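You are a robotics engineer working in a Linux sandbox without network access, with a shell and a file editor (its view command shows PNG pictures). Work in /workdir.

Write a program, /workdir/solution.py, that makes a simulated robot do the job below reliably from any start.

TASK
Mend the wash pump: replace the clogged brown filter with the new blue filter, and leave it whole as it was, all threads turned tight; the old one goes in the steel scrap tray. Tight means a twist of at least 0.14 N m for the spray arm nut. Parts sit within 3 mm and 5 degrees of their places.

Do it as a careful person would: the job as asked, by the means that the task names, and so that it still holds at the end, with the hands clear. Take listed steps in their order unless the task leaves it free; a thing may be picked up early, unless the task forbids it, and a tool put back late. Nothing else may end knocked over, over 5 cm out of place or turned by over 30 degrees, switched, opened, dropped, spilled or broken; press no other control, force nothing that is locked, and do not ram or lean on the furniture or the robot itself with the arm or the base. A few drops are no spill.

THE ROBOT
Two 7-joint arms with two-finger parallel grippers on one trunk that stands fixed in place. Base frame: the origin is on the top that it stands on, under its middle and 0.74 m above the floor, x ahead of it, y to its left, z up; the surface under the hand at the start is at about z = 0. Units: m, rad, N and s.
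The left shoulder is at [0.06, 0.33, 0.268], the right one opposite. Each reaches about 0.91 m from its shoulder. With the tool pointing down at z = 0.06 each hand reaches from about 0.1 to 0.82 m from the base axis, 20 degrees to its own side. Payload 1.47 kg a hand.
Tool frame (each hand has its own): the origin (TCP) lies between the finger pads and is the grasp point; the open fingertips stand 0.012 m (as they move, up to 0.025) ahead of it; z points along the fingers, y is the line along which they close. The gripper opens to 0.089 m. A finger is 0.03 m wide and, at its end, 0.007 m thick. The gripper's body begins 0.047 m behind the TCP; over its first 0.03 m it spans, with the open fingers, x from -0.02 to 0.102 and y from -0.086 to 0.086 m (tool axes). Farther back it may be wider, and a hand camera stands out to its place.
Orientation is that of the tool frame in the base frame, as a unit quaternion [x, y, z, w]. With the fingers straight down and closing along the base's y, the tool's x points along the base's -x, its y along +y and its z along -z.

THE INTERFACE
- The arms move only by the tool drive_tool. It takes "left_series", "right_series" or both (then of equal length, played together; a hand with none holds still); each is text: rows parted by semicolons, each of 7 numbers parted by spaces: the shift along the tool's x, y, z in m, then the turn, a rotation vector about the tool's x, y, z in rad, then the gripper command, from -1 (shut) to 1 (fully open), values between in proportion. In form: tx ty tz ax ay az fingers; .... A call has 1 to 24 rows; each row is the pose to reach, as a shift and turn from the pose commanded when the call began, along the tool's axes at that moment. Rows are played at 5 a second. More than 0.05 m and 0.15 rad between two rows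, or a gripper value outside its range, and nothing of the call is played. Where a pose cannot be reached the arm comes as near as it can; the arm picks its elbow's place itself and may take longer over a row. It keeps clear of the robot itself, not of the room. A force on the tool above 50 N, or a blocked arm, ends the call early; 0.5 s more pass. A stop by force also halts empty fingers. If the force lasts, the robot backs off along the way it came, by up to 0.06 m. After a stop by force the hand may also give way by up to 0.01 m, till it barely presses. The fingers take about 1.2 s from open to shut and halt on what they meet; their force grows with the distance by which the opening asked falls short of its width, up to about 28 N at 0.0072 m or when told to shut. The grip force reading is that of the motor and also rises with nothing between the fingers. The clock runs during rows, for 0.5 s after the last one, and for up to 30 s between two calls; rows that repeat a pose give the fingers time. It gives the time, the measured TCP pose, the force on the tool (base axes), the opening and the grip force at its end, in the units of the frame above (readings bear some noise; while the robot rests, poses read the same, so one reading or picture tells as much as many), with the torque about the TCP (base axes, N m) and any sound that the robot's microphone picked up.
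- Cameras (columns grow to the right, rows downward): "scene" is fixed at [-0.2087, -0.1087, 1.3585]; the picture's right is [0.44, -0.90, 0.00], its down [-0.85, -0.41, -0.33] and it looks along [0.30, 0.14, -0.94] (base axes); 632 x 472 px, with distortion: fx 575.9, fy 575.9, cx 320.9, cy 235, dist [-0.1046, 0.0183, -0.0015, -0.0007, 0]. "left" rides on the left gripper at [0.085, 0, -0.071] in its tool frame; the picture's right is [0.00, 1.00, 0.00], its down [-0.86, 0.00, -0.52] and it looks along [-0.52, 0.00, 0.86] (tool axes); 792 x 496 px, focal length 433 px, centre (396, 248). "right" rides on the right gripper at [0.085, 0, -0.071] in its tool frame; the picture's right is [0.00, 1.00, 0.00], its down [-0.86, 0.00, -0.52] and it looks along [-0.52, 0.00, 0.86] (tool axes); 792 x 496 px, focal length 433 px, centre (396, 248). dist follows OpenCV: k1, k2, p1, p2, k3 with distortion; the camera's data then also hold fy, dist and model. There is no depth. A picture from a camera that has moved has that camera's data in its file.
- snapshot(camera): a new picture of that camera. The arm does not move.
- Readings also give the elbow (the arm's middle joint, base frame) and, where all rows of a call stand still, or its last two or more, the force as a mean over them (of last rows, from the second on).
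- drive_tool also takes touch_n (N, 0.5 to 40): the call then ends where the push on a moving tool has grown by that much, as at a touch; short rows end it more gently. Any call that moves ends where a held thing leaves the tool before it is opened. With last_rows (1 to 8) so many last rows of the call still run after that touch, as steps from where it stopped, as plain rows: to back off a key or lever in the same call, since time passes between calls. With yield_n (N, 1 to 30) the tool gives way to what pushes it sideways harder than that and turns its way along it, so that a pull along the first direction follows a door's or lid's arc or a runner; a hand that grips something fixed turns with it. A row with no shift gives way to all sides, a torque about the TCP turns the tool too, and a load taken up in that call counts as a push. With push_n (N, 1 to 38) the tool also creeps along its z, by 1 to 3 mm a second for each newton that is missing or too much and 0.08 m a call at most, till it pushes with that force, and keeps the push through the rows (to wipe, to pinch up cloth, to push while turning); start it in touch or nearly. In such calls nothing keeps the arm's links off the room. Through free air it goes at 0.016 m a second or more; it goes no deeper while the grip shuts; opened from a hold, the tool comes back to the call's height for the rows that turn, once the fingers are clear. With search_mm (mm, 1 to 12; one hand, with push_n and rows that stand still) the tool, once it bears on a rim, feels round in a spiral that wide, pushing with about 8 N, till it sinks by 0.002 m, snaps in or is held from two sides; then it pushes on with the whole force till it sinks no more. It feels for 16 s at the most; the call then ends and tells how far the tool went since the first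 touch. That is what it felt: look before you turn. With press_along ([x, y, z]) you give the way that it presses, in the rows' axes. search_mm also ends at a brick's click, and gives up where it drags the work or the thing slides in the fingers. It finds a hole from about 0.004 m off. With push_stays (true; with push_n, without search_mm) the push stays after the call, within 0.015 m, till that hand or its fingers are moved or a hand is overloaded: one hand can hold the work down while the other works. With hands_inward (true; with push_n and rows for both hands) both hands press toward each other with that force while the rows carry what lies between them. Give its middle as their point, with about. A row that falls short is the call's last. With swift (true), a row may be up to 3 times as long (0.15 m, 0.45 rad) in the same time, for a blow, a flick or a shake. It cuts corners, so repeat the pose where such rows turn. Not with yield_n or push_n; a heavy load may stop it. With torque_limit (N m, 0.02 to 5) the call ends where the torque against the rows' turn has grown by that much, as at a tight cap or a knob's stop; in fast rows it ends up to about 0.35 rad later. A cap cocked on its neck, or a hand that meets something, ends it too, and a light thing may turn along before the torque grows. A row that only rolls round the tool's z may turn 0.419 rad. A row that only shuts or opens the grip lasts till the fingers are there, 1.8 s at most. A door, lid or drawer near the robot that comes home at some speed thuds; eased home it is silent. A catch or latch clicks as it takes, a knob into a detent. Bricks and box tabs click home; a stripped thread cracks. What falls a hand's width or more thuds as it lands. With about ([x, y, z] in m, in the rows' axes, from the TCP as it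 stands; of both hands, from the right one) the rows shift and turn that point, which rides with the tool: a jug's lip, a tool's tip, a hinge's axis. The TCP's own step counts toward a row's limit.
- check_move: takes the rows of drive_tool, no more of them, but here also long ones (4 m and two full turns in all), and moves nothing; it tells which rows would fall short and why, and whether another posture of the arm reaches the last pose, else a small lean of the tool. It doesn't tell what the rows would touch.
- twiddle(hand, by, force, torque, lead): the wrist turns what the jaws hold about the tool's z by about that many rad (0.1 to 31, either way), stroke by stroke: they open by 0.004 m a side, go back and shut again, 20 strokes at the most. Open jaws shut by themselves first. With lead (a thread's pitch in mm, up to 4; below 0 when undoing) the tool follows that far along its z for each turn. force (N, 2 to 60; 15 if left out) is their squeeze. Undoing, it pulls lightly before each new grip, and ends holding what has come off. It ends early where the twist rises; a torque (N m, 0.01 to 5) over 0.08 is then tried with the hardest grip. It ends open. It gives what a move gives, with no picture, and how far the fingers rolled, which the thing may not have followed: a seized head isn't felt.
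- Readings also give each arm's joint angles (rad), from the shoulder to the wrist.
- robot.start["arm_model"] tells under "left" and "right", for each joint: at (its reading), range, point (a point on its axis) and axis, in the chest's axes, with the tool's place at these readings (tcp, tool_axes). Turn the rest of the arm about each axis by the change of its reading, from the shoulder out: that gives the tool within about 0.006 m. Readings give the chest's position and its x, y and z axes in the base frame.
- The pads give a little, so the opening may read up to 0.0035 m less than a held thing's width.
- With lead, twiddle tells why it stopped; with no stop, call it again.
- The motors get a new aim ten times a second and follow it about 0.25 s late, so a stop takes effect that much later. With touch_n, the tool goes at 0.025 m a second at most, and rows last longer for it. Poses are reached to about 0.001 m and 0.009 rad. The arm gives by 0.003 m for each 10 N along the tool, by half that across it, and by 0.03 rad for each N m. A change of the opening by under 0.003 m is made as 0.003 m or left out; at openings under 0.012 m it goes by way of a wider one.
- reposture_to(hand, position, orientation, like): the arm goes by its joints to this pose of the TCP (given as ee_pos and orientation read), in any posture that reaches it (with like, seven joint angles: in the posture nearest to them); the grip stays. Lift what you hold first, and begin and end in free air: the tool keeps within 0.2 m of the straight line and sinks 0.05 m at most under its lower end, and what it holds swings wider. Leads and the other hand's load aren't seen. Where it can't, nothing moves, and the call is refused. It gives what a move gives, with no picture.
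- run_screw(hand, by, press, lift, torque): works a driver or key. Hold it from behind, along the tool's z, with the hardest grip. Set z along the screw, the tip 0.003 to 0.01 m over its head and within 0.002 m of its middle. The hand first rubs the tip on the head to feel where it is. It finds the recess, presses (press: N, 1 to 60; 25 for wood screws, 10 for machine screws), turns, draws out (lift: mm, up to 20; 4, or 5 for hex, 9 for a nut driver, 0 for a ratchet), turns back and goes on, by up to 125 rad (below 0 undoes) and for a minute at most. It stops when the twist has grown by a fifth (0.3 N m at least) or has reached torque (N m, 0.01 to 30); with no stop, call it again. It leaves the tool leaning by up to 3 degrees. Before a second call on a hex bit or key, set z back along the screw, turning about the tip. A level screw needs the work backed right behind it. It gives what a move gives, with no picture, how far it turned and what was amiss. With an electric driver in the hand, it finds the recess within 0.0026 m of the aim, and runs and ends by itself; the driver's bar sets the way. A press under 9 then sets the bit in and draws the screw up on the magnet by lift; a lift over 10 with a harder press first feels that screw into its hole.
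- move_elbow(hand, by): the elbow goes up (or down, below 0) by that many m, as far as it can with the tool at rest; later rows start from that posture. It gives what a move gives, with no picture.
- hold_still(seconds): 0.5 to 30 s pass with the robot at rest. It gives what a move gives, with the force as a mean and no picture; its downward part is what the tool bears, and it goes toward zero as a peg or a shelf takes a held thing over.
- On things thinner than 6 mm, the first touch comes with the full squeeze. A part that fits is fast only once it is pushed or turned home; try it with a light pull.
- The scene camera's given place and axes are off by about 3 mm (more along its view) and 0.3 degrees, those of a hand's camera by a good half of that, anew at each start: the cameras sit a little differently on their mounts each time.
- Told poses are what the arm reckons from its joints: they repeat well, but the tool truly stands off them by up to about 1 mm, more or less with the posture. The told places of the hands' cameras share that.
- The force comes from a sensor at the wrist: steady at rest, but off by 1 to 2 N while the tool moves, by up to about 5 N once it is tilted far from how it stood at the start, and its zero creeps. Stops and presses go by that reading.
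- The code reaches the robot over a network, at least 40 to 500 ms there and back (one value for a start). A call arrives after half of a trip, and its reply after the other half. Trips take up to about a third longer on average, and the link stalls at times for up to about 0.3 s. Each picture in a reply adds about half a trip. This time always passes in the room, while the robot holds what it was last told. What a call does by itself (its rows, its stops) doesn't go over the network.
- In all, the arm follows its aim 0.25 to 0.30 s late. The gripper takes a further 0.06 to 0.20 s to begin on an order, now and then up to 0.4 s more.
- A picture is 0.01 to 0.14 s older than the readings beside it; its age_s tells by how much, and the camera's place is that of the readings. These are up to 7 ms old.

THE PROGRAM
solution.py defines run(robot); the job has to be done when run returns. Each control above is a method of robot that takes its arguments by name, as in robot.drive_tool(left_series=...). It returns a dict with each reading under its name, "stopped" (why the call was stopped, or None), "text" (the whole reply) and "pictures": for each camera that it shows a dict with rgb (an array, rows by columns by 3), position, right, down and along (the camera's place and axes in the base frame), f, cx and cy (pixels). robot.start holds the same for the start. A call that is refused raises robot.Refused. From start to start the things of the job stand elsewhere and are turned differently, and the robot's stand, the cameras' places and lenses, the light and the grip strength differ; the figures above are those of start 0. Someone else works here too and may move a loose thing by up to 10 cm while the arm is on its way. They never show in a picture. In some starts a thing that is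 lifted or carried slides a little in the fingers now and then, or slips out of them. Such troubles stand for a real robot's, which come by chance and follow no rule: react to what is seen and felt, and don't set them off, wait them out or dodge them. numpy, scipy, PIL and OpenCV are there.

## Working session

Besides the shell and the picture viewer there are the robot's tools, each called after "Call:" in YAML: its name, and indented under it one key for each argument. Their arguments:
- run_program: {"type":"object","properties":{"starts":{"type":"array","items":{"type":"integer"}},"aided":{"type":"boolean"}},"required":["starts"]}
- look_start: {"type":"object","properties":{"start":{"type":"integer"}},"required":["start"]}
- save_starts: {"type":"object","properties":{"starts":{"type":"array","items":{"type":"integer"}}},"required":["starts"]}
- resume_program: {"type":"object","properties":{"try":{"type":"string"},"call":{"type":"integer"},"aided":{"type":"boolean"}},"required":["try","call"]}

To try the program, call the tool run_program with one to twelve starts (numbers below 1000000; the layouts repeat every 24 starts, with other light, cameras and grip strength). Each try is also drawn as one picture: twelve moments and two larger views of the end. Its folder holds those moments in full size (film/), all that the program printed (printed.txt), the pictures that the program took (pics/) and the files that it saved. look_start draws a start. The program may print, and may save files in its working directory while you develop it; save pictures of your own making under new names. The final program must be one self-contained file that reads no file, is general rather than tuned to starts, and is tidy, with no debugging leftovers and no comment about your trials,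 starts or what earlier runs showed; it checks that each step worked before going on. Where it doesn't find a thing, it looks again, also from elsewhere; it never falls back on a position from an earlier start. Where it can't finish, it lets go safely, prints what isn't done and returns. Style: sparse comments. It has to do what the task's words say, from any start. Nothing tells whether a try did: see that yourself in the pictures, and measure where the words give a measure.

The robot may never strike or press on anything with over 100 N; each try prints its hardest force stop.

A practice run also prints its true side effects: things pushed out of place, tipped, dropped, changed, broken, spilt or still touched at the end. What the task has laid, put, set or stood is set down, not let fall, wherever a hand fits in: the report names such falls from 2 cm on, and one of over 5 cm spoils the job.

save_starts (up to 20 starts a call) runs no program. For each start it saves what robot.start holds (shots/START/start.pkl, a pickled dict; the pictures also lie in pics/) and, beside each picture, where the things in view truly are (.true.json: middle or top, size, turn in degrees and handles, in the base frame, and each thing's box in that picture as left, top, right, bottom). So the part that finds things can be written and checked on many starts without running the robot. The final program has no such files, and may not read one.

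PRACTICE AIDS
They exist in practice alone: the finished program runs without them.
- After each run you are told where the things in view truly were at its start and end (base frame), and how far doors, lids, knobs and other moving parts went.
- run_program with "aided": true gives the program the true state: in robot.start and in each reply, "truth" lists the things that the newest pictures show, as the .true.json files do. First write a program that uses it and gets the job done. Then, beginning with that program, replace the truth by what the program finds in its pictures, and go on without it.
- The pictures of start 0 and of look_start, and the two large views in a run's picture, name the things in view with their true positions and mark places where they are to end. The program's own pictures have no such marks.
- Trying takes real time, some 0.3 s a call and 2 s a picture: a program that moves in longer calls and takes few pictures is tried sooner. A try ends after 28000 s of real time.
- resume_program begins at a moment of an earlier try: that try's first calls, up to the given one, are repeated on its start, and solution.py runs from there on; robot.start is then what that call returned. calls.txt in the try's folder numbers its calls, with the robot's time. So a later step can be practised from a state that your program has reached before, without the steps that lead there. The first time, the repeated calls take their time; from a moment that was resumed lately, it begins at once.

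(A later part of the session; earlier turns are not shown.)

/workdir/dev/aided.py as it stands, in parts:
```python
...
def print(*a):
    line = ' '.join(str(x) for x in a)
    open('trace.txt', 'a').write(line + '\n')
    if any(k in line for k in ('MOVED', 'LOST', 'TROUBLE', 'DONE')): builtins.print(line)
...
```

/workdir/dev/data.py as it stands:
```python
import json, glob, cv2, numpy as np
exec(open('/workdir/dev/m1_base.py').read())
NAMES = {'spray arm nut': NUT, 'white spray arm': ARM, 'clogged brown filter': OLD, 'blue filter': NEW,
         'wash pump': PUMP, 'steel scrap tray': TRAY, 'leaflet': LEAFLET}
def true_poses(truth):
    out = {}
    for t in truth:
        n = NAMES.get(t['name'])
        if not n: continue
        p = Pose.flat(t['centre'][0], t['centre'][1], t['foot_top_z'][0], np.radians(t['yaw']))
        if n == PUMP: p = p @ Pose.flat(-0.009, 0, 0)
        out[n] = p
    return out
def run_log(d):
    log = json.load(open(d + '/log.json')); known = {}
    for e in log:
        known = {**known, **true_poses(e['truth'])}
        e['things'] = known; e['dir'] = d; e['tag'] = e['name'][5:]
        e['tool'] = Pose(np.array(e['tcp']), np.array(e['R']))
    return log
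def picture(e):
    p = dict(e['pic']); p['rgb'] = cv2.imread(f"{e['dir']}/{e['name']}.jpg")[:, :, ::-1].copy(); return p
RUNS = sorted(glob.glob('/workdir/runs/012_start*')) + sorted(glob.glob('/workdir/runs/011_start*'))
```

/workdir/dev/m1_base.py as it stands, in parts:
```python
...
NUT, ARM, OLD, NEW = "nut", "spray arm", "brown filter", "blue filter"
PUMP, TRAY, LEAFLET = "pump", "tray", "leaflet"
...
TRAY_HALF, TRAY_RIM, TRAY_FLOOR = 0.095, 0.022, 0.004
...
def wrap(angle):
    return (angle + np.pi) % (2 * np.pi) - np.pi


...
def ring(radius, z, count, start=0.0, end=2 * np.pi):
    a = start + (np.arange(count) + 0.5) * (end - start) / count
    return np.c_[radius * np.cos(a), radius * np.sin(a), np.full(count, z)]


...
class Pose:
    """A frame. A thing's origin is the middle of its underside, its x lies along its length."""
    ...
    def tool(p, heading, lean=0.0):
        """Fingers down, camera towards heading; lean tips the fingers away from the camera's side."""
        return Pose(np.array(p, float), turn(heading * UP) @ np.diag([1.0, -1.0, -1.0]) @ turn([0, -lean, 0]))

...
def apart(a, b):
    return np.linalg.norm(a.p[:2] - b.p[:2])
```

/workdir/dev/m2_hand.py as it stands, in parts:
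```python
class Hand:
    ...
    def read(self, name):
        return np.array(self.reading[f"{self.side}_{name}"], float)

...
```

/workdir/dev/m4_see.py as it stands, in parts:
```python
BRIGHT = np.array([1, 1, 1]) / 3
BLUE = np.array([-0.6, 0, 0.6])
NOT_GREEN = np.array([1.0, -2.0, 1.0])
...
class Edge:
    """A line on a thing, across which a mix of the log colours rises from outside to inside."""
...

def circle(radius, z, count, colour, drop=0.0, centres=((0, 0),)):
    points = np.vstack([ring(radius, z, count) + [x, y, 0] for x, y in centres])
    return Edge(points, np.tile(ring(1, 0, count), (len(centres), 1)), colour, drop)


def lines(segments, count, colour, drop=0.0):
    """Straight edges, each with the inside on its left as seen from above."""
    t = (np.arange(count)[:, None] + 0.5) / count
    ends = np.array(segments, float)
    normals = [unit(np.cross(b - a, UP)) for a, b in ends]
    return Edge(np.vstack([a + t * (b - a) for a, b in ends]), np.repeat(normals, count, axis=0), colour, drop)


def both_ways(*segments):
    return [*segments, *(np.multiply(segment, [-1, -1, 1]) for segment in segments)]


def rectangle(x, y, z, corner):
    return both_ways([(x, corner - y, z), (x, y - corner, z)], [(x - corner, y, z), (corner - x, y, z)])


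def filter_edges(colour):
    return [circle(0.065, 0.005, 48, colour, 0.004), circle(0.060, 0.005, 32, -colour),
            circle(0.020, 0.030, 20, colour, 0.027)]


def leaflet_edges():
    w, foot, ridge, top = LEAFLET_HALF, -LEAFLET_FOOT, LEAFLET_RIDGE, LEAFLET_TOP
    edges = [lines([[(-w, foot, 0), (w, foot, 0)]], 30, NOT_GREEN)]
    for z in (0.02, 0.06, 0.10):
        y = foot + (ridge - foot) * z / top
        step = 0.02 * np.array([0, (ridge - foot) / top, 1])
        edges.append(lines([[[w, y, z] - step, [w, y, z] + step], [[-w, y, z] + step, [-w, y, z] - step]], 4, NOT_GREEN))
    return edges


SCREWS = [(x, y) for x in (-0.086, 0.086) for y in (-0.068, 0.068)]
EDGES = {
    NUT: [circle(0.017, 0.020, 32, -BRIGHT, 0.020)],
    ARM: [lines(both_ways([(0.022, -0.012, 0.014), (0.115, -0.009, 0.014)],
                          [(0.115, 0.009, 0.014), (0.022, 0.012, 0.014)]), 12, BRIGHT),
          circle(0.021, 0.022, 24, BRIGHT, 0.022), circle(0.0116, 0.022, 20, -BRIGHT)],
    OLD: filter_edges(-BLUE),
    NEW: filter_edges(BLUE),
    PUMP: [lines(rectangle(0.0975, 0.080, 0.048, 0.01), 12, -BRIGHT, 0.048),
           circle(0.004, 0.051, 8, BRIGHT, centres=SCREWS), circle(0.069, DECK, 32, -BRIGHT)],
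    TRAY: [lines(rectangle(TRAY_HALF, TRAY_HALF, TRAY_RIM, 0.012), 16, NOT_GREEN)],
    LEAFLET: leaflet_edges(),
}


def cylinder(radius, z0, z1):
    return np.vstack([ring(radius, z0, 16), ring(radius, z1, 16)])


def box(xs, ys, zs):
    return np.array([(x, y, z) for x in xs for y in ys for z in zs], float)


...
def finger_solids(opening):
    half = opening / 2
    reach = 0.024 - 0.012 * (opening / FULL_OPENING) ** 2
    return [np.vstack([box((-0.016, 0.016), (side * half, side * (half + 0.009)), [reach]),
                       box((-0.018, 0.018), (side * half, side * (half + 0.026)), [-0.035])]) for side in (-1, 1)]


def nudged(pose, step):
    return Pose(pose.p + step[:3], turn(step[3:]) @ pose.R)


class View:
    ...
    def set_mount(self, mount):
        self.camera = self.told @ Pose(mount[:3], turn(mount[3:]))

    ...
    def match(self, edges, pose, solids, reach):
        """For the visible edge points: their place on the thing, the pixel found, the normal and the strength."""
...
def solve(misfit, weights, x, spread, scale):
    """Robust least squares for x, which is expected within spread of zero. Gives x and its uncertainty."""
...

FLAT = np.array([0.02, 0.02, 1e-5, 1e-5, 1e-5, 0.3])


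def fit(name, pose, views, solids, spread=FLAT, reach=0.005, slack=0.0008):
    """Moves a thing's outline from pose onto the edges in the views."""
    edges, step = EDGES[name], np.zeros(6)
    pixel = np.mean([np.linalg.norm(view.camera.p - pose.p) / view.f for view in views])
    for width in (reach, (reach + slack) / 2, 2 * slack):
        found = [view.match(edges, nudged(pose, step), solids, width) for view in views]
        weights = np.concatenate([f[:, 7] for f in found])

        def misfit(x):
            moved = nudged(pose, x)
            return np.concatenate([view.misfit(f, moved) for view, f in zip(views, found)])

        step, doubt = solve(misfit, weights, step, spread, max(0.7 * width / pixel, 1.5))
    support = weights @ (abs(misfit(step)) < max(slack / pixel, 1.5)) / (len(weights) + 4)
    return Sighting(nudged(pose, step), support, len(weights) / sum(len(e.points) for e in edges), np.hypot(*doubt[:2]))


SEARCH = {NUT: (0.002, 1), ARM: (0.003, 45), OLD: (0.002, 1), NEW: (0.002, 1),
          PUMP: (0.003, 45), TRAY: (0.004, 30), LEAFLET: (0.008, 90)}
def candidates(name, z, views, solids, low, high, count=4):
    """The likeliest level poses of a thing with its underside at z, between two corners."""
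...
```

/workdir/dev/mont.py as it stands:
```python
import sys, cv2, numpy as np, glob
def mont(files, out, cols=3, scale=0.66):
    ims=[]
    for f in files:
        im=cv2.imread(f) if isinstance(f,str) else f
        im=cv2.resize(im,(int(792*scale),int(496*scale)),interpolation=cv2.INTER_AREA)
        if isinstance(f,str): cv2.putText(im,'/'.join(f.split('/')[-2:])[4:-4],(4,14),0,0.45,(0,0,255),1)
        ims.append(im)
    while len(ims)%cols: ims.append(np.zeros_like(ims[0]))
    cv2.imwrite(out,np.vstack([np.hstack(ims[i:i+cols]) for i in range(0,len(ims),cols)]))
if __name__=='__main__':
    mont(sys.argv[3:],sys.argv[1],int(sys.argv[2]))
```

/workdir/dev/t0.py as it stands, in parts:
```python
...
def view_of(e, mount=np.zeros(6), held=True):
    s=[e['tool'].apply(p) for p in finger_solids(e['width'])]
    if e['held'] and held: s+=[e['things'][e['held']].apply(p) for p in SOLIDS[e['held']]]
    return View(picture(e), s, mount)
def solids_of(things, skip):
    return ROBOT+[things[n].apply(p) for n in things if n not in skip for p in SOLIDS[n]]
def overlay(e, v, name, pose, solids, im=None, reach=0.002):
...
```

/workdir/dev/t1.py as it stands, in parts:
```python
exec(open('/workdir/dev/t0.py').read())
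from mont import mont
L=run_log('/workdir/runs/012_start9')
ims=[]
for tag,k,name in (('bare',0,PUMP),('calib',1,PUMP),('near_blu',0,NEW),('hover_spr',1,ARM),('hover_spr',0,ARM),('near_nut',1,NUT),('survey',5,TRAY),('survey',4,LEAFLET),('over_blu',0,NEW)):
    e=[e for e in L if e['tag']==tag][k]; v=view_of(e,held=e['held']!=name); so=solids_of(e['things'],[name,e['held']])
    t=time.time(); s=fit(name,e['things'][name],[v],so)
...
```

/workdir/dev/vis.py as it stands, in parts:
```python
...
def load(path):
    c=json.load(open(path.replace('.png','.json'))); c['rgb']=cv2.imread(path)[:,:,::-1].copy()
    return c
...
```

```bash
cd /workdir/dev; python - <<'E'
s=open('m4_see.py').read()
a=s.index('def circle('); b=s.index('def lines(')
s=s[:a]+'''def circle(radius, z, count, colour, drop=0.0, centres=((0, 0),), arcs=((0, 2 * np.pi),)):
    normals = np.vstack([ring(1, 0, count, *arc) for arc in arcs])
    points = np.vstack([radius * normals + [x, y, z] for x, y in centres])
    return Edge(points, np.tile(normals, (len(centres), 1)), colour, drop)


'''+s[b:]
a=s.index('def filter_edges('); b=s.index('def leaflet_edges(')
s=s[:a]+s[b:]
a=s.index('EDGES = {'); b=s.index('def cylinder(')
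s=s[:a]+'''EDGES = {
    NUT: [circle(0.018, 0.018, 32, 0.6 * NOT_GREEN - BRIGHT, 0.018)],
    ARM: [lines(both_ways([(0.022, -0.0127, 0.015), (0.113, -0.0097, 0.015)],
                          [(0.113, 0.0097, 0.015), (0.022, 0.0127, 0.015)]), 10, BRIGHT + 0.6 * NOT_GREEN),
          circle(0.021, 0.0215, 8, BRIGHT + 0.6 * NOT_GREEN, arcs=((1.0, 2.14), (-2.14, -1.0))),
          circle(0.0116, 0.0215, 24, -BRIGHT)],
    OLD: [circle(0.0657, 0.006, 56, 0.15 * BRIGHT - BLUE, 0.004), circle(0.060, 0.0045, 24, BLUE - 0.5 * BRIGHT)],
    NEW: [circle(0.0657, 0.006, 48, 0.15 * BRIGHT + BLUE, 0.004), circle(0.060, 0.0045, 32, -BLUE),
          circle(0.020, 0.0295, 24, BLUE, 0.025)],
    PUMP: [lines(rectangle(0.098, 0.0805, 0.048, 0.012), 10, NOT_GREEN - 0.4 * BRIGHT),
           circle(0.0038, 0.051, 10, BRIGHT, centres=SCREWS), circle(0.0687, 0.0505, 32, -BRIGHT)],
    TRAY: [lines(rectangle(TRAY_HALF, TRAY_HALF, TRAY_RIM, 0.012), 16, NOT_GREEN)],
    LEAFLET: leaflet_edges(),
}


'''+s[b:]
s=s.replace('''    return [np.vstack([box((-0.016, 0.016), (side * half, side * (half + 0.009)), [reach]),
                       box((-0.018, 0.018), (side * half, side * (half + 0.026)), [-0.035])]) for side in (-1, 1)]''','''    return [np.vstack([box((-0.015, 0.015), (side * half, side * (half + 0.007)), [reach]),
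                       box((-0.016, 0.016), (side * half, side * (half + 0.016)), [-0.045])]) for side in (-1, 1)]''')
s=s.replace('''SEARCH = {''','''def calibrate(things, names, views, solids_without):
    """How the hand's camera truly sits on its mount, from views of the same things with the wrist turned."""
    spread = np.r_[[0.002] * 3, [0.004] * 3, np.tile(FLAT, len(names))]
    x = np.zeros(len(spread))

    def posed(x):
        for view in views:
            view.set_mount(x[:6])
        return {name: nudged(things[name], step) for name, step in zip(names, x[6:].reshape(-1, 6))}

    def misfit(x):
        poses = posed(x)
        return np.concatenate([view.misfit(f, poses[name]) for name, view, f in found])

    for reach, scale in ((0.006, 12), (0.003, 4), (0.0015, 1.5)):
        found = [(name, view, view.match(EDGES[name], pose, solids_without(name), reach))
                 for name, pose in posed(x).items() for view in views]
        x, _ = solve(misfit, np.concatenate([f[:, 7] for *_, f in found]) / 16, x, spread, scale)
    return x[:6]


SEARCH = {''')
open('m4_see.py','w').write(s)
E
cat > t3.py <<'E'
exec(open('/workdir/dev/t0.py').read())
import pickle
M,_=pickle.load(open('cal.pkl','rb')); out={}; stats={}
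TAGS={'calib':[PUMP,OLD,ARM,NUT],'bare':[PUMP],'hover_nut':[NUT,PUMP],'near_nut':[NUT,PUMP],'at_nut':[NUT],'hover_spr':[ARM],'near_spr':[ARM],'at_spr':[ARM],'hover_bro':[OLD,PUMP],'near_bro':[OLD],'hover_blu':[NEW],'near_blu':[NEW],'at_blu':[NEW],'left_spr':[ARM],'left_nut':[NUT],'left_blu':[NEW,PUMP],'left_bro':[TRAY,OLD],'over_bro':[TRAY],'over_blu':[PUMP],'over_spr':[PUMP],'over_nut':[PUMP],'stroke':[PUMP],'end':[NUT,ARM,NEW,PUMP]}
rng=np.random.default_rng(0)
for d in RUNS:
    L=run_log(d); C=[e for e in L if e['tag']=='calib']
    th={n:nudged(p,np.array([.002,-.002,0,0,0,.01])) for n,p in C[-1]['things'].items()}
    t=time.time(); m=calibrate(th,[PUMP,ARM],[view_of(e) for e in C],lambda n:solids_of(th,[n])); out[d]=m
    print(d[-8:],m*1000,(m-M.get(d,m))*1000,round(time.time()-t,2))
    for e in L:
        if e['tag'] not in TAGS: continue
        v=view_of(e,m)
        for name in TAGS[e['tag']]:
            t=e['things'][name]
            if name==PUMP and e['tag'].startswith('over') and apart(t,e['tool'])>0.03: continue
            s=fit(name,nudged(t,np.r_[rng.normal(0,.0015,2),0,0,0,rng.normal(0,.02)]),[v],solids_of(e['things'],[name,e['held']]))
            err=(s.pose.p-t.p)@Pose.tool([0,0,0],e['tool'].yaw).R
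            stats.setdefault((name,e['tag'],t.p[2]>.03),[]).append([err[0]*1000,err[1]*1000,np.degrees(wrap(s.pose.yaw-t.yaw)),s.support,s.seen,s.doubt*1000])
pickle.dump(out,open('mounts.pkl','wb'))
np.set_printoptions(precision=2)
for k in sorted(stats):
    a=np.array(stats[k]); print('%-13s %-10s %d n=%2d'%(*k,len(a)),'mean',a[:,:2].mean(0),'sd',a[:,:2].std(0),'max %.1f'%np.hypot(*a[:,:2].T).max(),'yaw %.1f'%abs(a[:,2]).max(),'sup',np.percentile(a[:,3],[0,50]),'seen %.2f'%a[:,4].min(),'doubt %.2f'%a[:,5].max())
E
python t3.py
```

```text
2_start1 [-0.   0.2  0.3 -1.1 -0.1 -0. ] [-0.1 -0.7 -0.4 -1.9 -0.  -1.1] 0.12
_start10 [-0.7 -2.7  0.2 -0.1  0.5  0.6] [ 0.5  0.2  0.   0.9 -1.3 -2. ] 0.12
_start11 [ 0.2 -1.1 -0.1  0.1  0.7  0.3] [-0.3 -0.6 -0.2 -1.4  1.3 -0.2] 0.11
_start12 [ 0.2  1.6  3.3 -1.7 -0.8 -0.5] [ 0.2 -0.8 -0.1 -2.6  1.7 -1.3] 0.12
_start13 [ 0.  -0.4  2.9 -1.   1.   0.6] [ 0.1 -0.4 -0.3 -0.6 -0.3 -1.1] 0.11
2_start2 [-0.1  0.4 -2.7  0.3  0.3  0.2] [-0.   0.  -0.1 -0.6 -1.3  1.8] 0.11
2_start3 [ 0.6  2.3  0.8 -2.3  1.3  0.5] [ 0.  -0.2 -0.1 -0.6 -1.6  0.4] 0.11
2_start4 [ 1.8 -1.4 -3.6 -0.5  0.9 -0.1] [ 0.5  0.9  0.3  2.5 -1.2  1. ] 0.12
2_start5 [-0.7  0.9 -3.1 -1.8  0.1  0.3] [ 0.1 -0.4 -0.6  0.6 -2.  -0.6] 0.11
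2_start6 [ 0.7 -0.7 -1.8 -1.4  1.   0.4] [-0.3 -0.6 -0.2 -1.   0.6 -1.8] 0.12
2_start7 [ 0.6  0.  -0.2 -1.1  0.3 -0.1] [-0.4  0.6  0.3  1.6  0.6 -1.3] 0.12
2_start9 [ 1.9 -0.5  0.4  0.8  2.4  0.7] [ 0.4 -0.1  0.6  1.6 -1.5  1.1] 0.12
1_start1 [ 0.   0.4  0.2 -0.6 -0.1 -0.1] [0. 0. 0. 0. 0. 0.] 0.11
_start16 [-0.6  1.2  3.8 -2.7 -0.2  0.1] [0. 0. 0. 0. 0. 0.] 0.12
_start22 [ 0.   0.5 -1.9 -1.9 -0.   0. ] [0. 0. 0. 0. 0. 0.] 0.11
1_start8 [-0.7 -0.6 -1.1 -0.6 -1.2 -0.4] [0. 0. 0. 0. 0. 0.] 0.12
blue filter   at_blu     0 n=18 mean [0.4  0.08] sd [0.88 0.52] max 1.9 yaw 10.6 sup [0.77 0.9 ] seen 0.84 doubt 0.10
blue filter   end        1 n=14 mean [-0.01 -0.21] sd [0.9  0.79] max 2.6 yaw 29.5 sup [0.   0.27] seen 0.62 doubt 2.62
blue filter   hover_blu  0 n=19 mean [ 0.56 -0.03] sd [0.82 0.58] max 1.9 yaw 8.2 sup [0.91 0.95] seen 0.86 doubt 0.13
blue filter   left_blu   1 n=14 mean [ 0.   -0.15] sd [0.83 0.73] max 2.0 yaw 16.5 sup [0.19 0.86] seen 0.80 doubt 0.55
blue filter   near_blu   0 n=19 mean [ 0.37 -0.01] sd [0.87 0.51] max 1.9 yaw 11.0 sup [0.9  0.95] seen 0.42 doubt 0.15
brown filter  calib      1 n=64 mean [-0.07  0.03] sd [0.89 0.85] max 2.9 yaw 52.3 sup [0.   0.89] seen 0.65 doubt 26.76
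brown filter  hover_bro  1 n=15 mean [0.04 0.02] sd [1.09 0.81] max 2.9 yaw 20.2 sup [0.   0.88] seen 1.00 doubt 17.06
brown filter  left_bro   0 n=15 mean [ 1.01 -0.66] sd [0.93 1.09] max 3.1 yaw 12.0 sup [0.53 0.65] seen 1.00 doubt 0.16
brown filter  near_bro   1 n=15 mean [-0.11  0.06] sd [0.83 0.69] max 2.0 yaw 21.5 sup [0.   0.87] seen 0.79 doubt 0.81
nut           at_nut     0 n=14 mean [-0.71  0.19] sd [1.12 0.95] max 3.3 yaw 41.1 sup [0.41 0.63] seen 1.00 doubt 0.20
nut           at_nut     1 n=16 mean [-0.47 -0.17] sd [0.92 0.66] max 2.3 yaw 58.5 sup [0.08 0.55] seen 1.00 doubt 0.45
nut           calib      1 n=64 mean [ 0.87 -0.02] sd [1.88 0.94] max 14.2 yaw 50.1 sup [0.   0.63] seen 1.00 doubt 4.88
nut           end        1 n=14 mean [ 0.45 -0.02] sd [0.89 0.68] max 2.0 yaw 39.3 sup [0.11 0.74] seen 1.00 doubt 0.24
nut           hover_nut  0 n=14 mean [0.21 0.11] sd [0.94 0.94] max 2.0 yaw 14.0 sup [0.35 0.67] seen 1.00 doubt 0.68
nut           hover_nut  1 n=16 mean [0.85 0.03] sd [0.81 0.76] max 2.0 yaw 23.7 sup [0.25 0.72] seen 1.00 doubt 0.25
nut           left_nut   0 n=16 mean [0.48 0.1 ] sd [0.95 0.96] max 2.0 yaw 42.0 sup [0.11 0.68] seen 1.00 doubt 2.06
nut           near_nut   0 n=14 mean [-0.03  0.07] sd [0.91 0.82] max 2.1 yaw 8.2 sup [0.4  0.72] seen 1.00 doubt 1.03
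nut           near_nut   1 n=16 mean [ 0.68 -0.2 ] sd [1.   0.64] max 2.6 yaw 24.6 sup [0.39 0.69] seen 1.00 doubt 0.23
pump          bare       0 n=15 mean [ 0.11 -0.27] sd [1.01 0.73] max 2.6 yaw 0.3 sup [0.81 0.88] seen 0.83 doubt 0.14
pump          calib      0 n=64 mean [-0.01 -0.08] sd [0.85 0.89] max 2.9 yaw 0.5 sup [0.71 0.87] seen 0.71 doubt 0.19
pump          end        0 n=14 mean [ 0.32 -0.06] sd [0.9 0.9] max 2.8 yaw 0.4 sup [0.82 0.89] seen 0.73 doubt 0.15
pump          hover_bro  0 n=15 mean [ 0.   -0.18] sd [0.92 0.83] max 2.4 yaw 0.4 sup [0.81 0.85] seen 0.83 doubt 0.13
pump          hover_nut  0 n=30 mean [-0.8   0.08] sd [1.3  1.04] max 4.6 yaw 5.9 sup [0.2  0.82] seen 0.10 doubt 2.50
pump          left_blu   0 n=14 mean [-0.24 -0.18] sd [0.91 0.74] max 2.6 yaw 0.4 sup [0.77 0.84] seen 0.74 doubt 0.14
pump          near_nut   0 n=30 mean [-0.47 -0.53] sd [1.81 2.65] max 11.8 yaw 9.0 sup [0.   0.84] seen 0.05 doubt 28.28
pump          over_blu   0 n=14 mean [ 0.33 -0.25] sd [0.96 0.77] max 2.1 yaw 0.7 sup [0.62 0.78] seen 0.21 doubt 0.21
pump          over_nut   0 n=15 mean [ 0.12 -0.2 ] sd [0.97 0.81] max 2.5 yaw 0.3 sup [0.79 0.8 ] seen 0.53 doubt 0.14
pump          over_spr   0 n=14 mean [0.64 0.4 ] sd [1.78 1.35] max 7.6 yaw 3.7 sup [0.2 0.9] seen 0.34 doubt 0.60
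pump          stroke     0 n=90 mean [-0.41  0.17] sd [0.89 0.97] max 3.0 yaw 0.5 sup [0.44 0.76] seen 0.49 doubt 0.14
spray arm     at_spr     0 n=14 mean [-0.26 -0.02] sd [0.85 0.87] max 2.6 yaw 0.5 sup [0.88 0.92] seen 0.75 doubt 0.10
spray arm     at_spr     1 n=19 mean [-0.17  0.06] sd [0.79 0.78] max 2.1 yaw 0.4 sup [0.86 0.91] seen 0.66 doubt 0.13
spray arm     calib      1 n=64 mean [ 2.27 -0.05] sd [4.24 2.95] max 26.8 yaw 1.9 sup [0.35 0.51] seen 0.47 doubt 2.24
spray arm     end        1 n=14 mean [7.76 2.39] sd [2.3  1.63] max 12.6 yaw 1.3 sup [0.3  0.48] seen 0.46 doubt 0.76
spray arm     hover_spr  0 n=15 mean [ 0.1 -0.2] sd [0.81 1.02] max 2.0 yaw 0.5 sup [0.89 0.93] seen 0.90 doubt 0.16
spray arm     hover_spr  1 n=19 mean [0.32 0.01] sd [0.8  0.82] max 2.0 yaw 0.3 sup [0.83 0.9 ] seen 0.81 doubt 0.18
spray arm     left_spr   0 n=15 mean [ 0.07 -0.2 ] sd [0.81 1.03] max 2.3 yaw 0.6 sup [0.92 0.93] seen 0.90 doubt 0.15
spray arm     left_spr   1 n=14 mean [ 0.17 -0.07] sd [1.02 0.83] max 2.2 yaw 0.7 sup [0.74 0.86] seen 0.81 doubt 0.24
spray arm     near_spr   0 n=15 mean [ 0.4  -0.04] sd [1.57 0.94] max 5.5 yaw 1.5 sup [0.5  0.92] seen 0.35 doubt 0.89
spray arm     near_spr   1 n=19 mean [0.28 0.02] sd [0.85 0.8 ] max 1.9 yaw 0.4 sup [0.8  0.91] seen 0.81 doubt 0.15
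tray          left_bro   0 n=15 mean [ 0.54 -0.06] sd [0.88 0.99] max 2.4 yaw 0.5 sup [0.56 0.87] seen 0.62 doubt 0.25
tray          over_bro   0 n=15 mean [0.44 0.05] sd [0.86 0.87] max 2.0 yaw 0.4 sup [0.52 0.8 ] seen 0.48 doubt 0.18
```

```bash
cd /workdir/dev; python - <<'E'
s=open('m4_see.py').read()
s=s.replace('''FLAT = np.array([0.02, 0.02, 1e-5, 1e-5, 1e-5, 0.3])


def fit(name, pose, views, solids, spread=FLAT, reach=0.005, slack=0.0008):
    """Moves a thing's outline from pose onto the edges in the views."""
    edges, step = EDGES[name], np.zeros(6)
''','''def freedom(name, level=0.02, rise=1e-5, tilt=1e-5):
    return np.array([level, level, rise, tilt, tilt, 1e-5 if name in (NUT, OLD, NEW) else 0.2])


def fit(name, pose, views, solids, reach=0.005, slack=0.0008, **limits):
    """Moves a thing's outline from pose onto the edges in the views."""
    edges, step, spread = EDGES[name], np.zeros(6), freedom(name, **limits)
''')
s=s.replace("np.tile(FLAT, len(names))]","np.ravel([freedom(name) for name in names])]")
open('m4_see.py','w').write(s)
s=open('t3.py').read()
s=s.replace("            err=(s.pose","            if s.support<0.4 and s.seen>0.4 and name!=ARM: bad.append((e['dir'][-7:]+e['name']+name,overlay(e,v,name,s.pose,solids_of(e['things'],[name,e['held']]))))\n            err=(s.pose").replace("out={};","out={}; bad=[];").replace("    print(d[-8:],m*1000,(m-M.get(d,m))*1000,round(time.time()-t,2))\n","")
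s=s.replace("[PUMP,ARM]","[PUMP,NUT]")
s+='''
from mont import mont
print(len(bad),[b[0] for b in bad][:40])
mont([b[1] for b in bad[::max(1,len(bad)//9)][:9]],'/tmp/a.png',3,0.8)
'''
open('t3.py','w').write(s)
E
python t3.py | cut -c1-1500 | grep -v -E "spray|tray"
```

```text
blue filter   at_blu     0 n=18 mean [-0.17  0.05] sd [0.76 0.5 ] max 1.9 yaw 2.3 sup [0.51 0.83] seen 0.83 doubt 0.08
blue filter   end        1 n=14 mean [ 0.07 -0.34] sd [0.9 0.8] max 2.6 yaw 2.1 sup [0.67 0.83] seen 0.61 doubt 0.17
blue filter   hover_blu  0 n=19 mean [ 0.31 -0.07] sd [0.8  0.57] max 1.6 yaw 2.2 sup [0.65 0.93] seen 0.86 doubt 0.12
blue filter   left_blu   1 n=14 mean [-0.02 -0.16] sd [0.88 0.69] max 2.2 yaw 2.9 sup [0.62 0.91] seen 0.79 doubt 0.11
blue filter   near_blu   0 n=19 mean [-0.02 -0.03] sd [0.86 0.5 ] max 1.9 yaw 3.2 sup [0.58 0.94] seen 0.42 doubt 0.11
brown filter  calib      1 n=64 mean [0.07 0.01] sd [0.87 0.84] max 2.7 yaw 2.9 sup [0.41 0.9 ] seen 0.65 doubt 0.24
brown filter  hover_bro  1 n=15 mean [-0.06  0.04] sd [0.85 0.79] max 2.1 yaw 2.5 sup [0.51 0.9 ] seen 1.00 doubt 0.14
brown filter  left_bro   0 n=15 mean [ 0.22 -0.  ] sd [1.01 1.08] max 2.5 yaw 3.4 sup [0.39 0.46] seen 1.00 doubt 0.16
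brown filter  near_bro   1 n=15 mean [-0.08  0.02] sd [0.86 0.69] max 2.0 yaw 2.1 sup [0.53 0.89] seen 0.79 doubt 0.11
nut           at_nut     0 n=14 mean [-0.77  0.14] sd [1.16 0.95] max 3.2 yaw 1.9 sup [0.45 0.61] seen 1.00 doubt 0.16
nut           at_nut     1 n=16 mean [-0.21 -0.12] sd [1.18 0.59] max 3.2 yaw 2.4 sup [0.47 0.59] seen 1.00 doubt 0.16
nut           calib      1 n=64 mean [ 0.77 -0.  ] sd [1.26 0.78] max 4.0 yaw 2.6 sup [0.39 0.67] seen 1.00 doubt 0.29
nut           end        1 n=14 mean [ 0.57 -0.1 ] sd [1.07 0.64] max 2.8 yaw 1.8 sup [0.46 0.78] seen 1.00 doubt 0.22
nut           hover_nut  0 n=14 mean [0.23 0.05] sd [1.03 0.93] max 2.0 yaw 3.0 sup [0.46 0.76] seen 1.00 doubt 0.23
nut           hover_nut  1 n=16 mean [ 0.89 -0.09] sd [0.85 0.64] max 2.2 yaw 2.5 sup [0.43 0.74] seen 1.00 doubt 0.27
nut           left_nut   0 n=16 mean [0.41 0.12] sd [0.99 0.92] max 1.9 yaw 3.1 sup [0.54 0.76] seen 1.00 doubt 0.22
nut           near_nut   0 n=14 mean [-0.11  0.05] sd [0.94 0.84] max 2.1 yaw 2.0 sup [0.58 0.76] seen 1.00 doubt 0.19
nut           near_nut   1 n=16 mean [ 0.61 -0.16] sd [1.03 0.57] max 2.9 yaw 2.0 sup [0.47 0.78] seen 1.00 doubt 0.19
pump          bare       0 n=15 mean [ 0.03 -0.29] sd [1.03 0.72] max 2.7 yaw 0.3 sup [0.8  0.88] seen 0.83 doubt 0.14
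pump          calib      0 n=64 mean [-0.07 -0.1 ] sd [0.86 0.88] max 3.0 yaw 0.5 sup [0.72 0.87] seen 0.71 doubt 0.19
pump          end        0 n=14 mean [ 0.26 -0.08] sd [0.91 0.89] max 2.8 yaw 0.4 sup [0.82 0.89] seen 0.73 doubt 0.15
pump          hover_bro  0 n=15 mean [-0.09 -0.2 ] sd [0.93 0.82] max 2.5 yaw 0.4 sup [0.81 0.85] seen 0.83 doubt 0.13
pump          hover_nut  0 n=30 mean [-0.86  0.05] sd [1.34 1.02] max 4.7 yaw 5.9 sup [0.2  0.82] seen 0.10 doubt 2.50
pump          left_blu   0 n=14 mean [-0.35 -0.19] sd [0.94 0.72] max 2.7 yaw 0.4 sup [0.77 0.83] seen 0.74 doubt 0.14
pump          near_nut   0 n=30 mean [-0.56 -0.47] sd [1.84 2.4 ] max 9.9 yaw 6.3 sup [0.   0.83] seen 0.04 doubt 28.28
pump          over_blu   0 n=14 mean [ 0.28 -0.25] sd [0.97 0.75] max 2.1 yaw 0.8 sup [0.67 0.76] seen 0.21 doubt 0.21
pump          over_nut   0 n=15 mean [ 0.02 -0.22] sd [0.98 0.8 ] max 2.6 yaw 0.3 sup [0.76 0.8 ] seen 0.53 doubt 0.14
pump          over_spr   0 n=14 mean [0.56 0.37] sd [1.76 1.33] max 7.3 yaw 3.6 sup [0.17 0.9 ] seen 0.34 doubt 0.62
pump          stroke     0 n=90 mean [-0.45  0.13] sd [0.98 0.98] max 3.6 yaw 0.5 sup [0.25 0.73] seen 0.49 doubt 0.26
8 ['_start1d008_calibnut', 'start12d017_strokepump', '_start2d008_calibnut', '_start2d038_left_brobrown filter', '_start3d016_strokepump', '_start4d008_calibnut', '_start4d056_hover_nutpump', '_start8d008_calibnut']
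```

View /tmp/a.png

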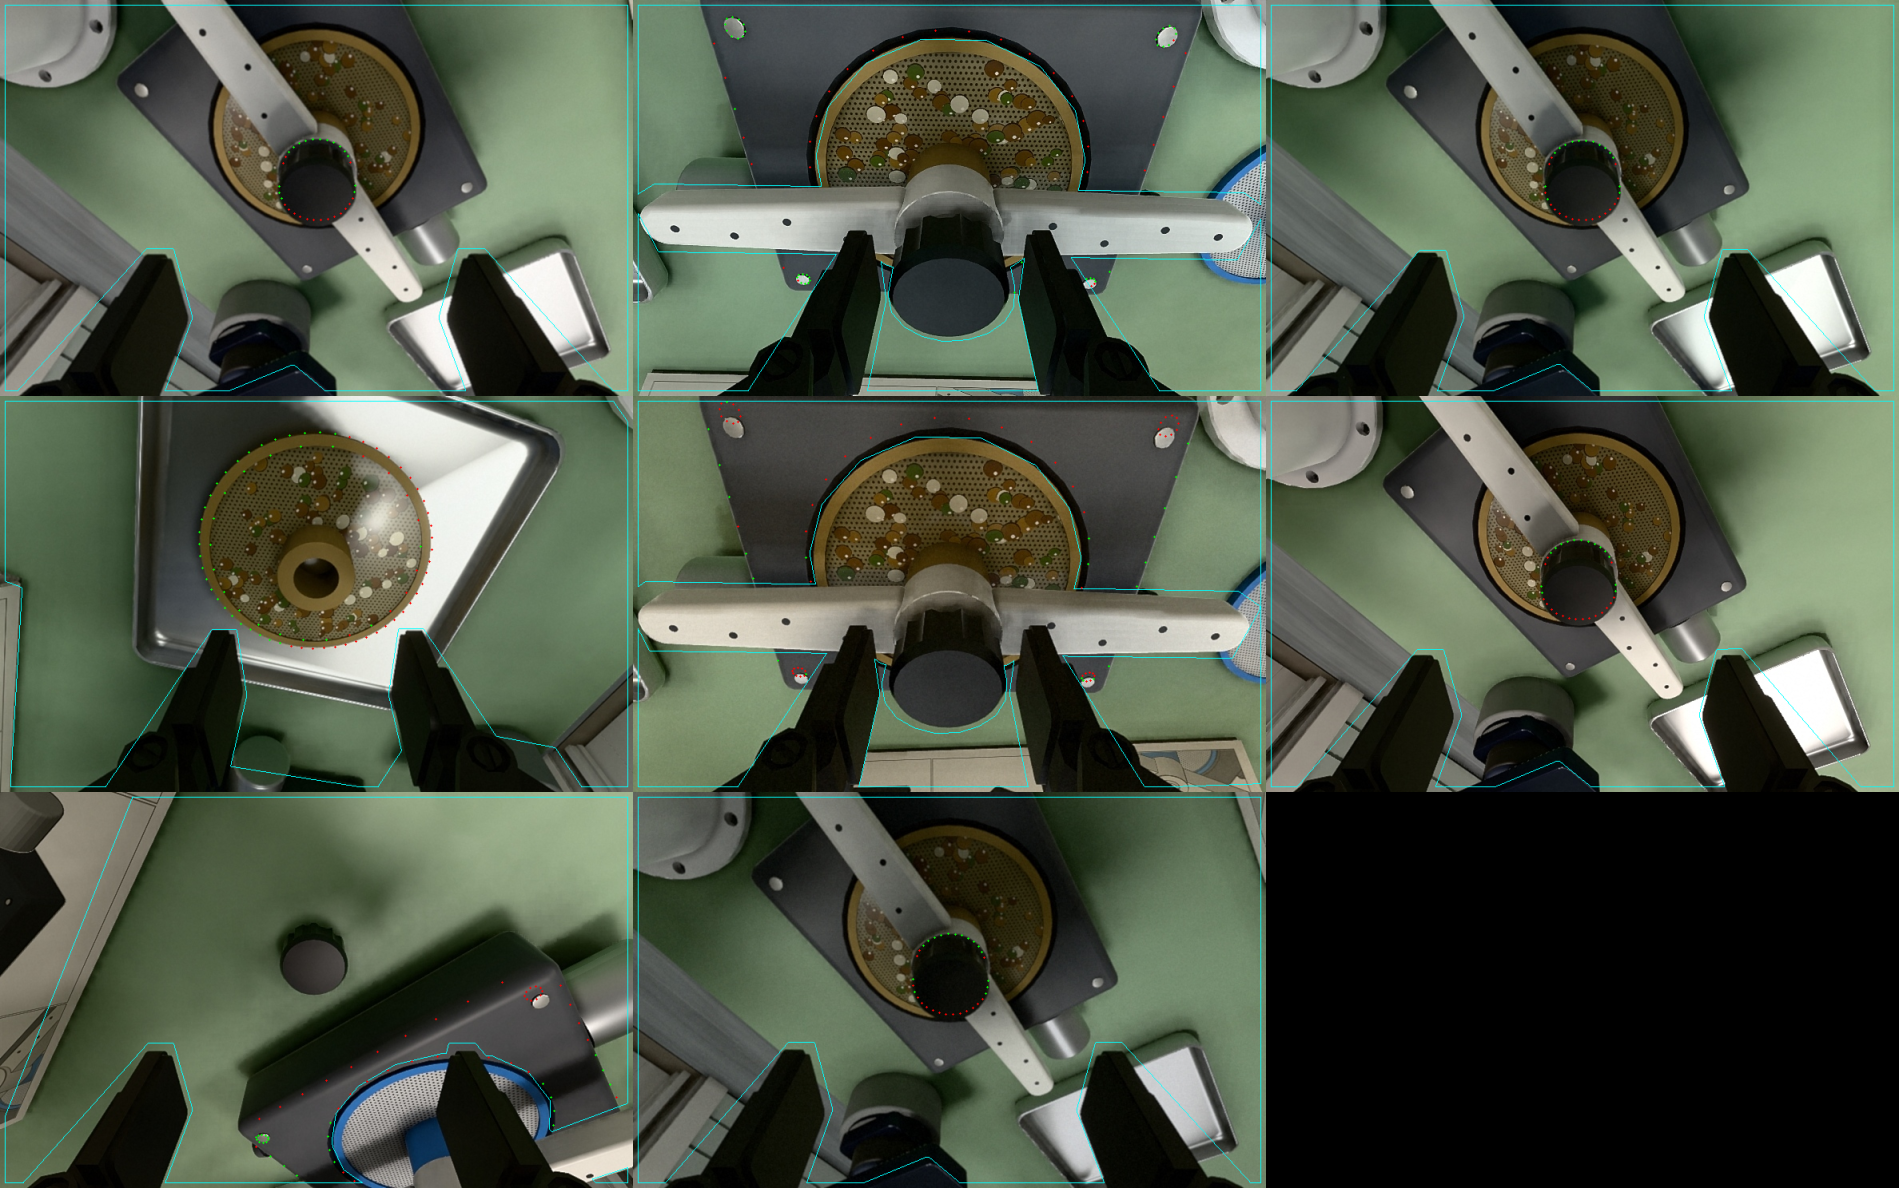

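```bash
cd /workdir/dev; python - <<'E'
s=open('m4_see.py').read()
s=s.replace("for width in (reach, (reach + slack) / 2, 2 * slack):","for width in (reach, reach, reach / 2 + slack, 3 * slack, 2 * slack):")
s=s.replace("max(0.7 * width / pixel, 1.5))","max(width / pixel, 1.5) if width > 2 * slack else max(slack / pixel, 1.5))")
s=s.replace("circle(0.0657, 0.006, 56, 0.15 * BRIGHT - BLUE, 0.004)","circle(0.0655, 0.006, 56, -1.5 * BLUE, 0.004)")
open('m4_see.py','w').write(s)
E
python t3.py | cut -c1-700 | awk '{print}' | sed 's/  */ /g'
cat > t4.py <<'E'
exec(open('/workdir/dev/t0.py').read())
import pickle
M=pickle.load(open('mounts.pkl','rb'))
np.set_printoptions(precision=2)
for d in RUNS:
    L=run_log(d); S=[e for e in L if e['tag']=='survey' and e['cam']=='left']
    V=[view_of(e) for e in S]; T=S[-1]['things']; th={}; line=d[-8:]; t0=time.time()
    for name in (LEAFLET,PUMP,TRAY,NEW):
        so=solids_of(th,[])
        C=candidates(name,0,V,so,(-0.05,-0.5),(0.7,0.8))
        R=[fit(name,c,V,so,0.012,0.003) for c in C]
        ok=[apart(r.pose,T[name])<0.012 for r in R]
        best=max(R,key=lambda r:r.support*min(r.seen,1)); th[name]=best.pose
        line+=' | %s %d e%.0f y%.1f s%.2f n%.1f f%.2f'%(name[:4],ok[0],apart(best.pose,T[name])*1000,np.degrees(wrap(4*(best.pose.yaw-T[name].yaw)))/4*(name!=NEW),best.support,best.seen,max([r.support*min(r.seen,1) for r,o in zip(R,ok) if not o]+[0]))
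    print(line,'%.1fs'%(time.time()-t0))
E
python t4.py
```

```text
blue filter at_blu 0 n=18 mean [-0.16 0.06] sd [0.76 0.5 ] max 1.9 yaw 2.3 sup [0.5 0.82] seen 0.83 doubt 0.09
blue filter end 1 n=14 mean [ 0.09 -0.37] sd [0.9 0.81] max 2.7 yaw 2.1 sup [0.68 0.83] seen 0.61 doubt 0.18
blue filter hover_blu 0 n=19 mean [ 0.31 -0.07] sd [0.81 0.57] max 1.6 yaw 2.2 sup [0.64 0.92] seen 0.86 doubt 0.13
blue filter left_blu 1 n=14 mean [-0.01 -0.15] sd [0.88 0.69] max 2.1 yaw 2.9 sup [0.62 0.91] seen 0.79 doubt 0.12
blue filter near_blu 0 n=19 mean [-0.02 -0.02] sd [0.86 0.5 ] max 1.9 yaw 3.2 sup [0.6 0.93] seen 0.42 doubt 0.12
brown filter calib 1 n=64 mean [0.37 0.09] sd [0.89 0.86] max 2.8 yaw 2.9 sup [0.36 0.65] seen 0.64 doubt 0.29
brown filter hover_bro 1 n=15 mean [0.26 0.27] sd [0.92 0.8 ] max 1.8 yaw 2.5 sup [0.36 0.6 ] seen 1.00 doubt 0.16
brown filter left_bro 0 n=15 mean [ 0.26 -0.78] sd [1.01 1. ] max 2.6 yaw 3.4 sup [0.48 0.61] seen 1.00 doubt 0.16
brown filter near_bro 1 n=15 mean [0.22 0.12] sd [0.87 0.69] max 1.7 yaw 2.1 sup [0.39 0.85] seen 0.79 doubt 0.14
nut at_nut 0 n=14 mean [-0.88 0.16] sd [1.18 0.98] max 3.2 yaw 1.9 sup [0.44 0.61] seen 1.00 doubt 0.19
nut at_nut 1 n=16 mean [-0.32 -0.14] sd [1.21 0.59] max 3.2 yaw 2.4 sup [0.44 0.56] seen 1.00 doubt 0.18
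nut calib 1 n=64 mean [ 1.08 -0.01] sd [1.4 0.81] max 4.3 yaw 2.6 sup [0.36 0.67] seen 1.00 doubt 0.43
nut end 1 n=14 mean [ 0.56 -0.06] sd [1.09 0.64] max 2.8 yaw 1.8 sup [0.46 0.76] seen 1.00 doubt 0.24
nut hover_nut 0 n=14 mean [0.2 0.07] sd [1.04 0.92] max 2.0 yaw 3.0 sup [0.46 0.72] seen 1.00 doubt 0.26
nut hover_nut 1 n=16 mean [ 1.07 -0.11] sd [1.18 0.63] max 4.3 yaw 2.5 sup [0.41 0.72] seen 1.00 doubt 0.27
nut left_nut 0 n=16 mean [0.34 0.18] sd [0.99 0.94] max 1.9 yaw 3.1 sup [0.54 0.73] seen 1.00 doubt 0.24
nut near_nut 0 n=14 mean [-0.17 0.07] sd [0.95 0.85] max 2.2 yaw 2.0 sup [0.53 0.75] seen 1.00 doubt 0.21
nut near_nut 1 n=16 mean [ 0.6 -0.23] sd [1.07 0.65] max 2.8 yaw 2.0 sup [0.47 0.77] seen 1.00 doubt 0.20
pump bare 0 n=15 mean [ 0.03 -0.3 ] sd [1.03 0.72] max 2.7 yaw 0.3 sup [0.79 0.88] seen 0.83 doubt 0.14
pump calib 0 n=64 mean [-0.07 -0.1 ] sd [0.86 0.88] max 3.0 yaw 0.5 sup [0.69 0.87] seen 0.71 doubt 0.19
pump end 0 n=14 mean [ 0.26 -0.07] sd [0.91 0.88] max 2.8 yaw 0.4 sup [0.82 0.88] seen 0.73 doubt 0.16
pump hover_bro 0 n=15 mean [-0.1 -0.2] sd [0.94 0.81] max 2.5 yaw 0.4 sup [0.77 0.85] seen 0.83 doubt 0.14
pump hover_nut 0 n=30 mean [-0.97 0.06] sd [1.41 1.02] max 4.7 yaw 5.9 sup [0.2 0.82] seen 0.10 doubt 2.50
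pump left_blu 0 n=14 mean [-0.38 -0.21] sd [0.95 0.73] max 2.8 yaw 0.4 sup [0.73 0.83] seen 0.74 doubt 0.16
pump near_nut 0 n=30 mean [-0.55 -0.42] sd [2.03 2.27] max 9.4 yaw 7.1 sup [0. 0.83] seen 0.04 doubt 28.28
pump over_blu 0 n=14 mean [ 0.27 -0.24] sd [0.97 0.76] max 2.1 yaw 0.8 sup [0.67 0.76] seen 0.21 doubt 0.22
pump over_nut 0 n=15 mean [ 0.05 -0.23] sd [0.99 0.8 ] max 2.6 yaw 0.3 sup [0.73 0.79] seen 0.53 doubt 0.15
pump over_spr 0 n=14 mean [0.09 0.06] sd [1. 0.71] max 2.2 yaw 0.4 sup [0.74 0.9 ] seen 0.34 doubt 0.21
pump stroke 0 n=90 mean [-0.51 0.14] sd [0.9 1. ] max 3.2 yaw 0.5 sup [0.4 0.72] seen 0.49 doubt 0.16
spray arm at_spr 0 n=14 mean [-0.52 -0.05] sd [0.87 0.86] max 2.8 yaw 0.6 sup [0.88 0.92] seen 0.75 doubt 0.10
spray arm at_spr 1 n=19 mean [-0.39 0.02] sd [0.8 0.77] max 2.3 yaw 0.4 sup [0.86 0.91] seen 0.66 doubt 0.14
spray arm calib 1 n=64 mean [4. 0.25] sd [3.7 2.93] max 13.3 yaw 1.8 sup [0.31 0.47] seen 0.49 doubt 1.89
spray arm end 1 n=14 mean [8.17 2.41] sd [1.64 1.22] max 10.6 yaw 1.0 sup [0.39 0.44] seen 0.47 doubt 0.78
spray arm hover_spr 0 n=15 mean [-0.03 -0.23] sd [0.81 1.01] max 2.2 yaw 0.5 sup [0.89 0.93] seen 0.90 doubt 0.17
spray arm hover_spr 1 n=19 mean [ 0.18 -0.02] sd [0.81 0.81] max 2.3 yaw 0.3 sup [0.83 0.9 ] seen 0.81 doubt 0.18
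spray arm left_spr 0 n=15 mean [-0.08 -0.23] sd [0.81 1.03] max 2.3 yaw 0.6 sup [0.91 0.93] seen 0.90 doubt 0.16
spray arm left_spr 1 n=14 mean [ 0.01 -0.1 ] sd [1.03 0.82] max 2.5 yaw 0.7 sup [0.72 0.86] seen 0.81 doubt 0.25
spray arm near_spr 0 n=15 mean [ 0.21 -0.08] sd [1.58 0.92] max 5.3 yaw 1.4 sup [0.55 0.92] seen 0.36 doubt 0.86
spray arm near_spr 1 n=19 mean [ 0.09 -0.02] sd [0.87 0.8 ] max 2.2 yaw 0.4 sup [0.79 0.91] seen 0.81 doubt 0.16
tray left_bro 0 n=15 mean [ 0.5 -0.05] sd [0.88 1. ] max 2.5 yaw 0.5 sup [0.56 0.88] seen 0.62 doubt 0.25
tray over_bro 0 n=15 mean [0.34 0.03] sd [0.86 0.85] max 1.9 yaw 0.4 sup [0.52 0.83] seen 0.47 doubt 0.19
14 ['_start1d007_calibbrown filter', '_start1d008_calibnut', '_start1d031_hover_brobrown filter', 'start11d007_calibnut', 'start13d007_calibbrown filter', 'start13d009_calibbrown filter', 'start13d031_hover_brobrown filter', 'start13d032_near_brobrown filter', '_start2d008_calibnut', '_start4d056_hover_nutpump', '_start5d007_calibbrown filter', '_start5d008_calibnut', '_start1d008_calibnut', '_start8d007_calibnut']
2_start1 | leaf 1 e1 y-0.3 s0.65 n3.1 f0.28 | pump 1 e1 y-0.1 s0.74 n3.2 f0.25 | tray 1 e1 y-0.2 s0.68 n1.6 f0.38 | blue 1 e0 y-0.0 s0.97 n3.9 f0.11 2.4s
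_start10 | leaf 1 e1 y-0.1 s0.61 n3.2 f0.43 | pump 1 e3 y0.1 s0.62 n3.2 f0.26 | tray 1 e1 y-0.1 s0.93 n1.6 f0.46 | blue 1 e3 y-0.0 s0.78 n3.6 f0.10 2.3s
_start11 | leaf 1 e1 y-0.3 s0.53 n2.6 f0.43 | pump 1 e1 y0.1 s0.68 n3.2 f0.24 | tray 1 e1 y0.1 s0.88 n1.6 f0.42 | blue 1 e1 y-0.0 s0.96 n3.2 f0.08 2.3s
_start12 | leaf 1 e3 y0.2 s0.54 n2.6 f0.44 | pump 1 e3 y-0.1 s0.73 n3.2 f0.26 | tray 1 e5 y-0.1 s0.91 n1.5 f0.47 | blue 1 e2 y-0.0 s0.98 n4.0 f0.12 2.4s
_start13 | leaf 1 e4 y0.5 s0.72 n2.6 f0.61 | pump 1 e0 y-0.0 s0.72 n3.3 f0.22 | tray 1 e1 y-0.3 s0.71 n1.6 f0.43 | blue 1 e2 y0.0 s0.99 n3.1 f0.06 2.5s
2_start2 | leaf 1 e1 y0.4 s0.78 n2.9 f0.64 | pump 1 e2 y-0.2 s0.76 n3.3 f0.29 | tray 1 e3 y0.1 s0.69 n1.5 f0.38 | blue 1 e1 y-0.0 s0.98 n3.2 f0.10 2.4s
2_start3 | leaf 1 e4 y0.1 s0.71 n3.1 f0.55 | pump 1 e4 y-0.1 s0.68 n3.3 f0.23 | tray 1 e5 y-0.2 s0.60 n1.6 f0.49 | blue 1 e5 y0.0 s0.82 n3.9 f0.04 2.3s
2_start4 | leaf 1 e5 y-0.5 s0.46 n2.9 f0.37 | pump 1 e3 y0.0 s0.64 n3.3 f0.15 | tray 1 e5 y0.4 s0.73 n1.5 f0.45 | blue 1 e2 y-0.0 s0.79 n3.4 f0.06 2.3s
2_start5 | leaf 1 e2 y0.5 s0.75 n2.6 f0.46 | pump 1 e4 y-0.1 s0.65 n3.2 f0.23 | tray 1 e5 y0.1 s0.60 n1.6 f0.45 | blue 1 e3 y0.0 s0.85 n3.8 f0.05 2.3s
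2_start6 | leaf 1 e3 y0.7 s0.71 n3.4 f0.60 | pump 1 e1 y0.2 s0.75 n3.2 f0.23 | tray 1 e4 y0.3 s0.69 n1.6 f0.31 | blue 1 e1 y-0.0 s0.99 n3.9 f0.13 2.4s
2_start7 | leaf 1 e3 y-0.4 s0.70 n2.4 f0.59 | pump 1 e2 y-0.1 s0.71 n3.2 f0.27 | tray 1 e2 y-0.0 s0.78 n1.5 f0.43 | blue 1 e3 y0.0 s0.88 n3.3 f0.09 2.4s
2_start9 | leaf 1 e2 y-0.3 s0.42 n2.7 f0.32 | pump 1 e3 y0.2 s0.63 n3.3 f0.20 | tray 1 e5 y0.1 s0.67 n1.6 f0.56 | blue 1 e3 y-0.0 s0.82 n3.7 f0.09 2.3s
1_start1 | leaf 1 e1 y-0.2 s0.65 n3.1 f0.28 | pump 1 e1 y-0.1 s0.72 n3.2 f0.24 | tray 1 e2 y-0.1 s0.66 n1.5 f0.38 | blue 1 e1 y-0.0 s0.97 n3.9 f0.10 2.3s
_start16 | leaf 1 e2 y-0.1 s0.65 n2.5 f0.54 | pump 1 e2 y-0.1 s0.72 n3.3 f0.28 | tray 1 e3 y-0.3 s0.69 n1.5 f0.48 | blue 1 e2 y0.0 s0.97 n3.3 f0.03 2.3s
_start22 | leaf 1 e3 y-0.5 s0.48 n3.2 f0.38 | pump 1 e4 y-0.2 s0.65 n3.3 f0.14 | tray 1 e6 y0.1 s0.56 n1.6 f0.54 | blue 1 e5 y-0.0 s0.81 n3.8 f0.11 2.3s
1_start8 | leaf 1 e5 y-0.5 s0.63 n2.5 f0.42 | pump 1 e3 y-0.4 s0.71 n3.3 f0.29 | tray 1 e3 y-0.3 s0.80 n1.5 f0.32 | blue 1 e2 y0.0 s0.98 n4.0 f0.09 2.3s
```

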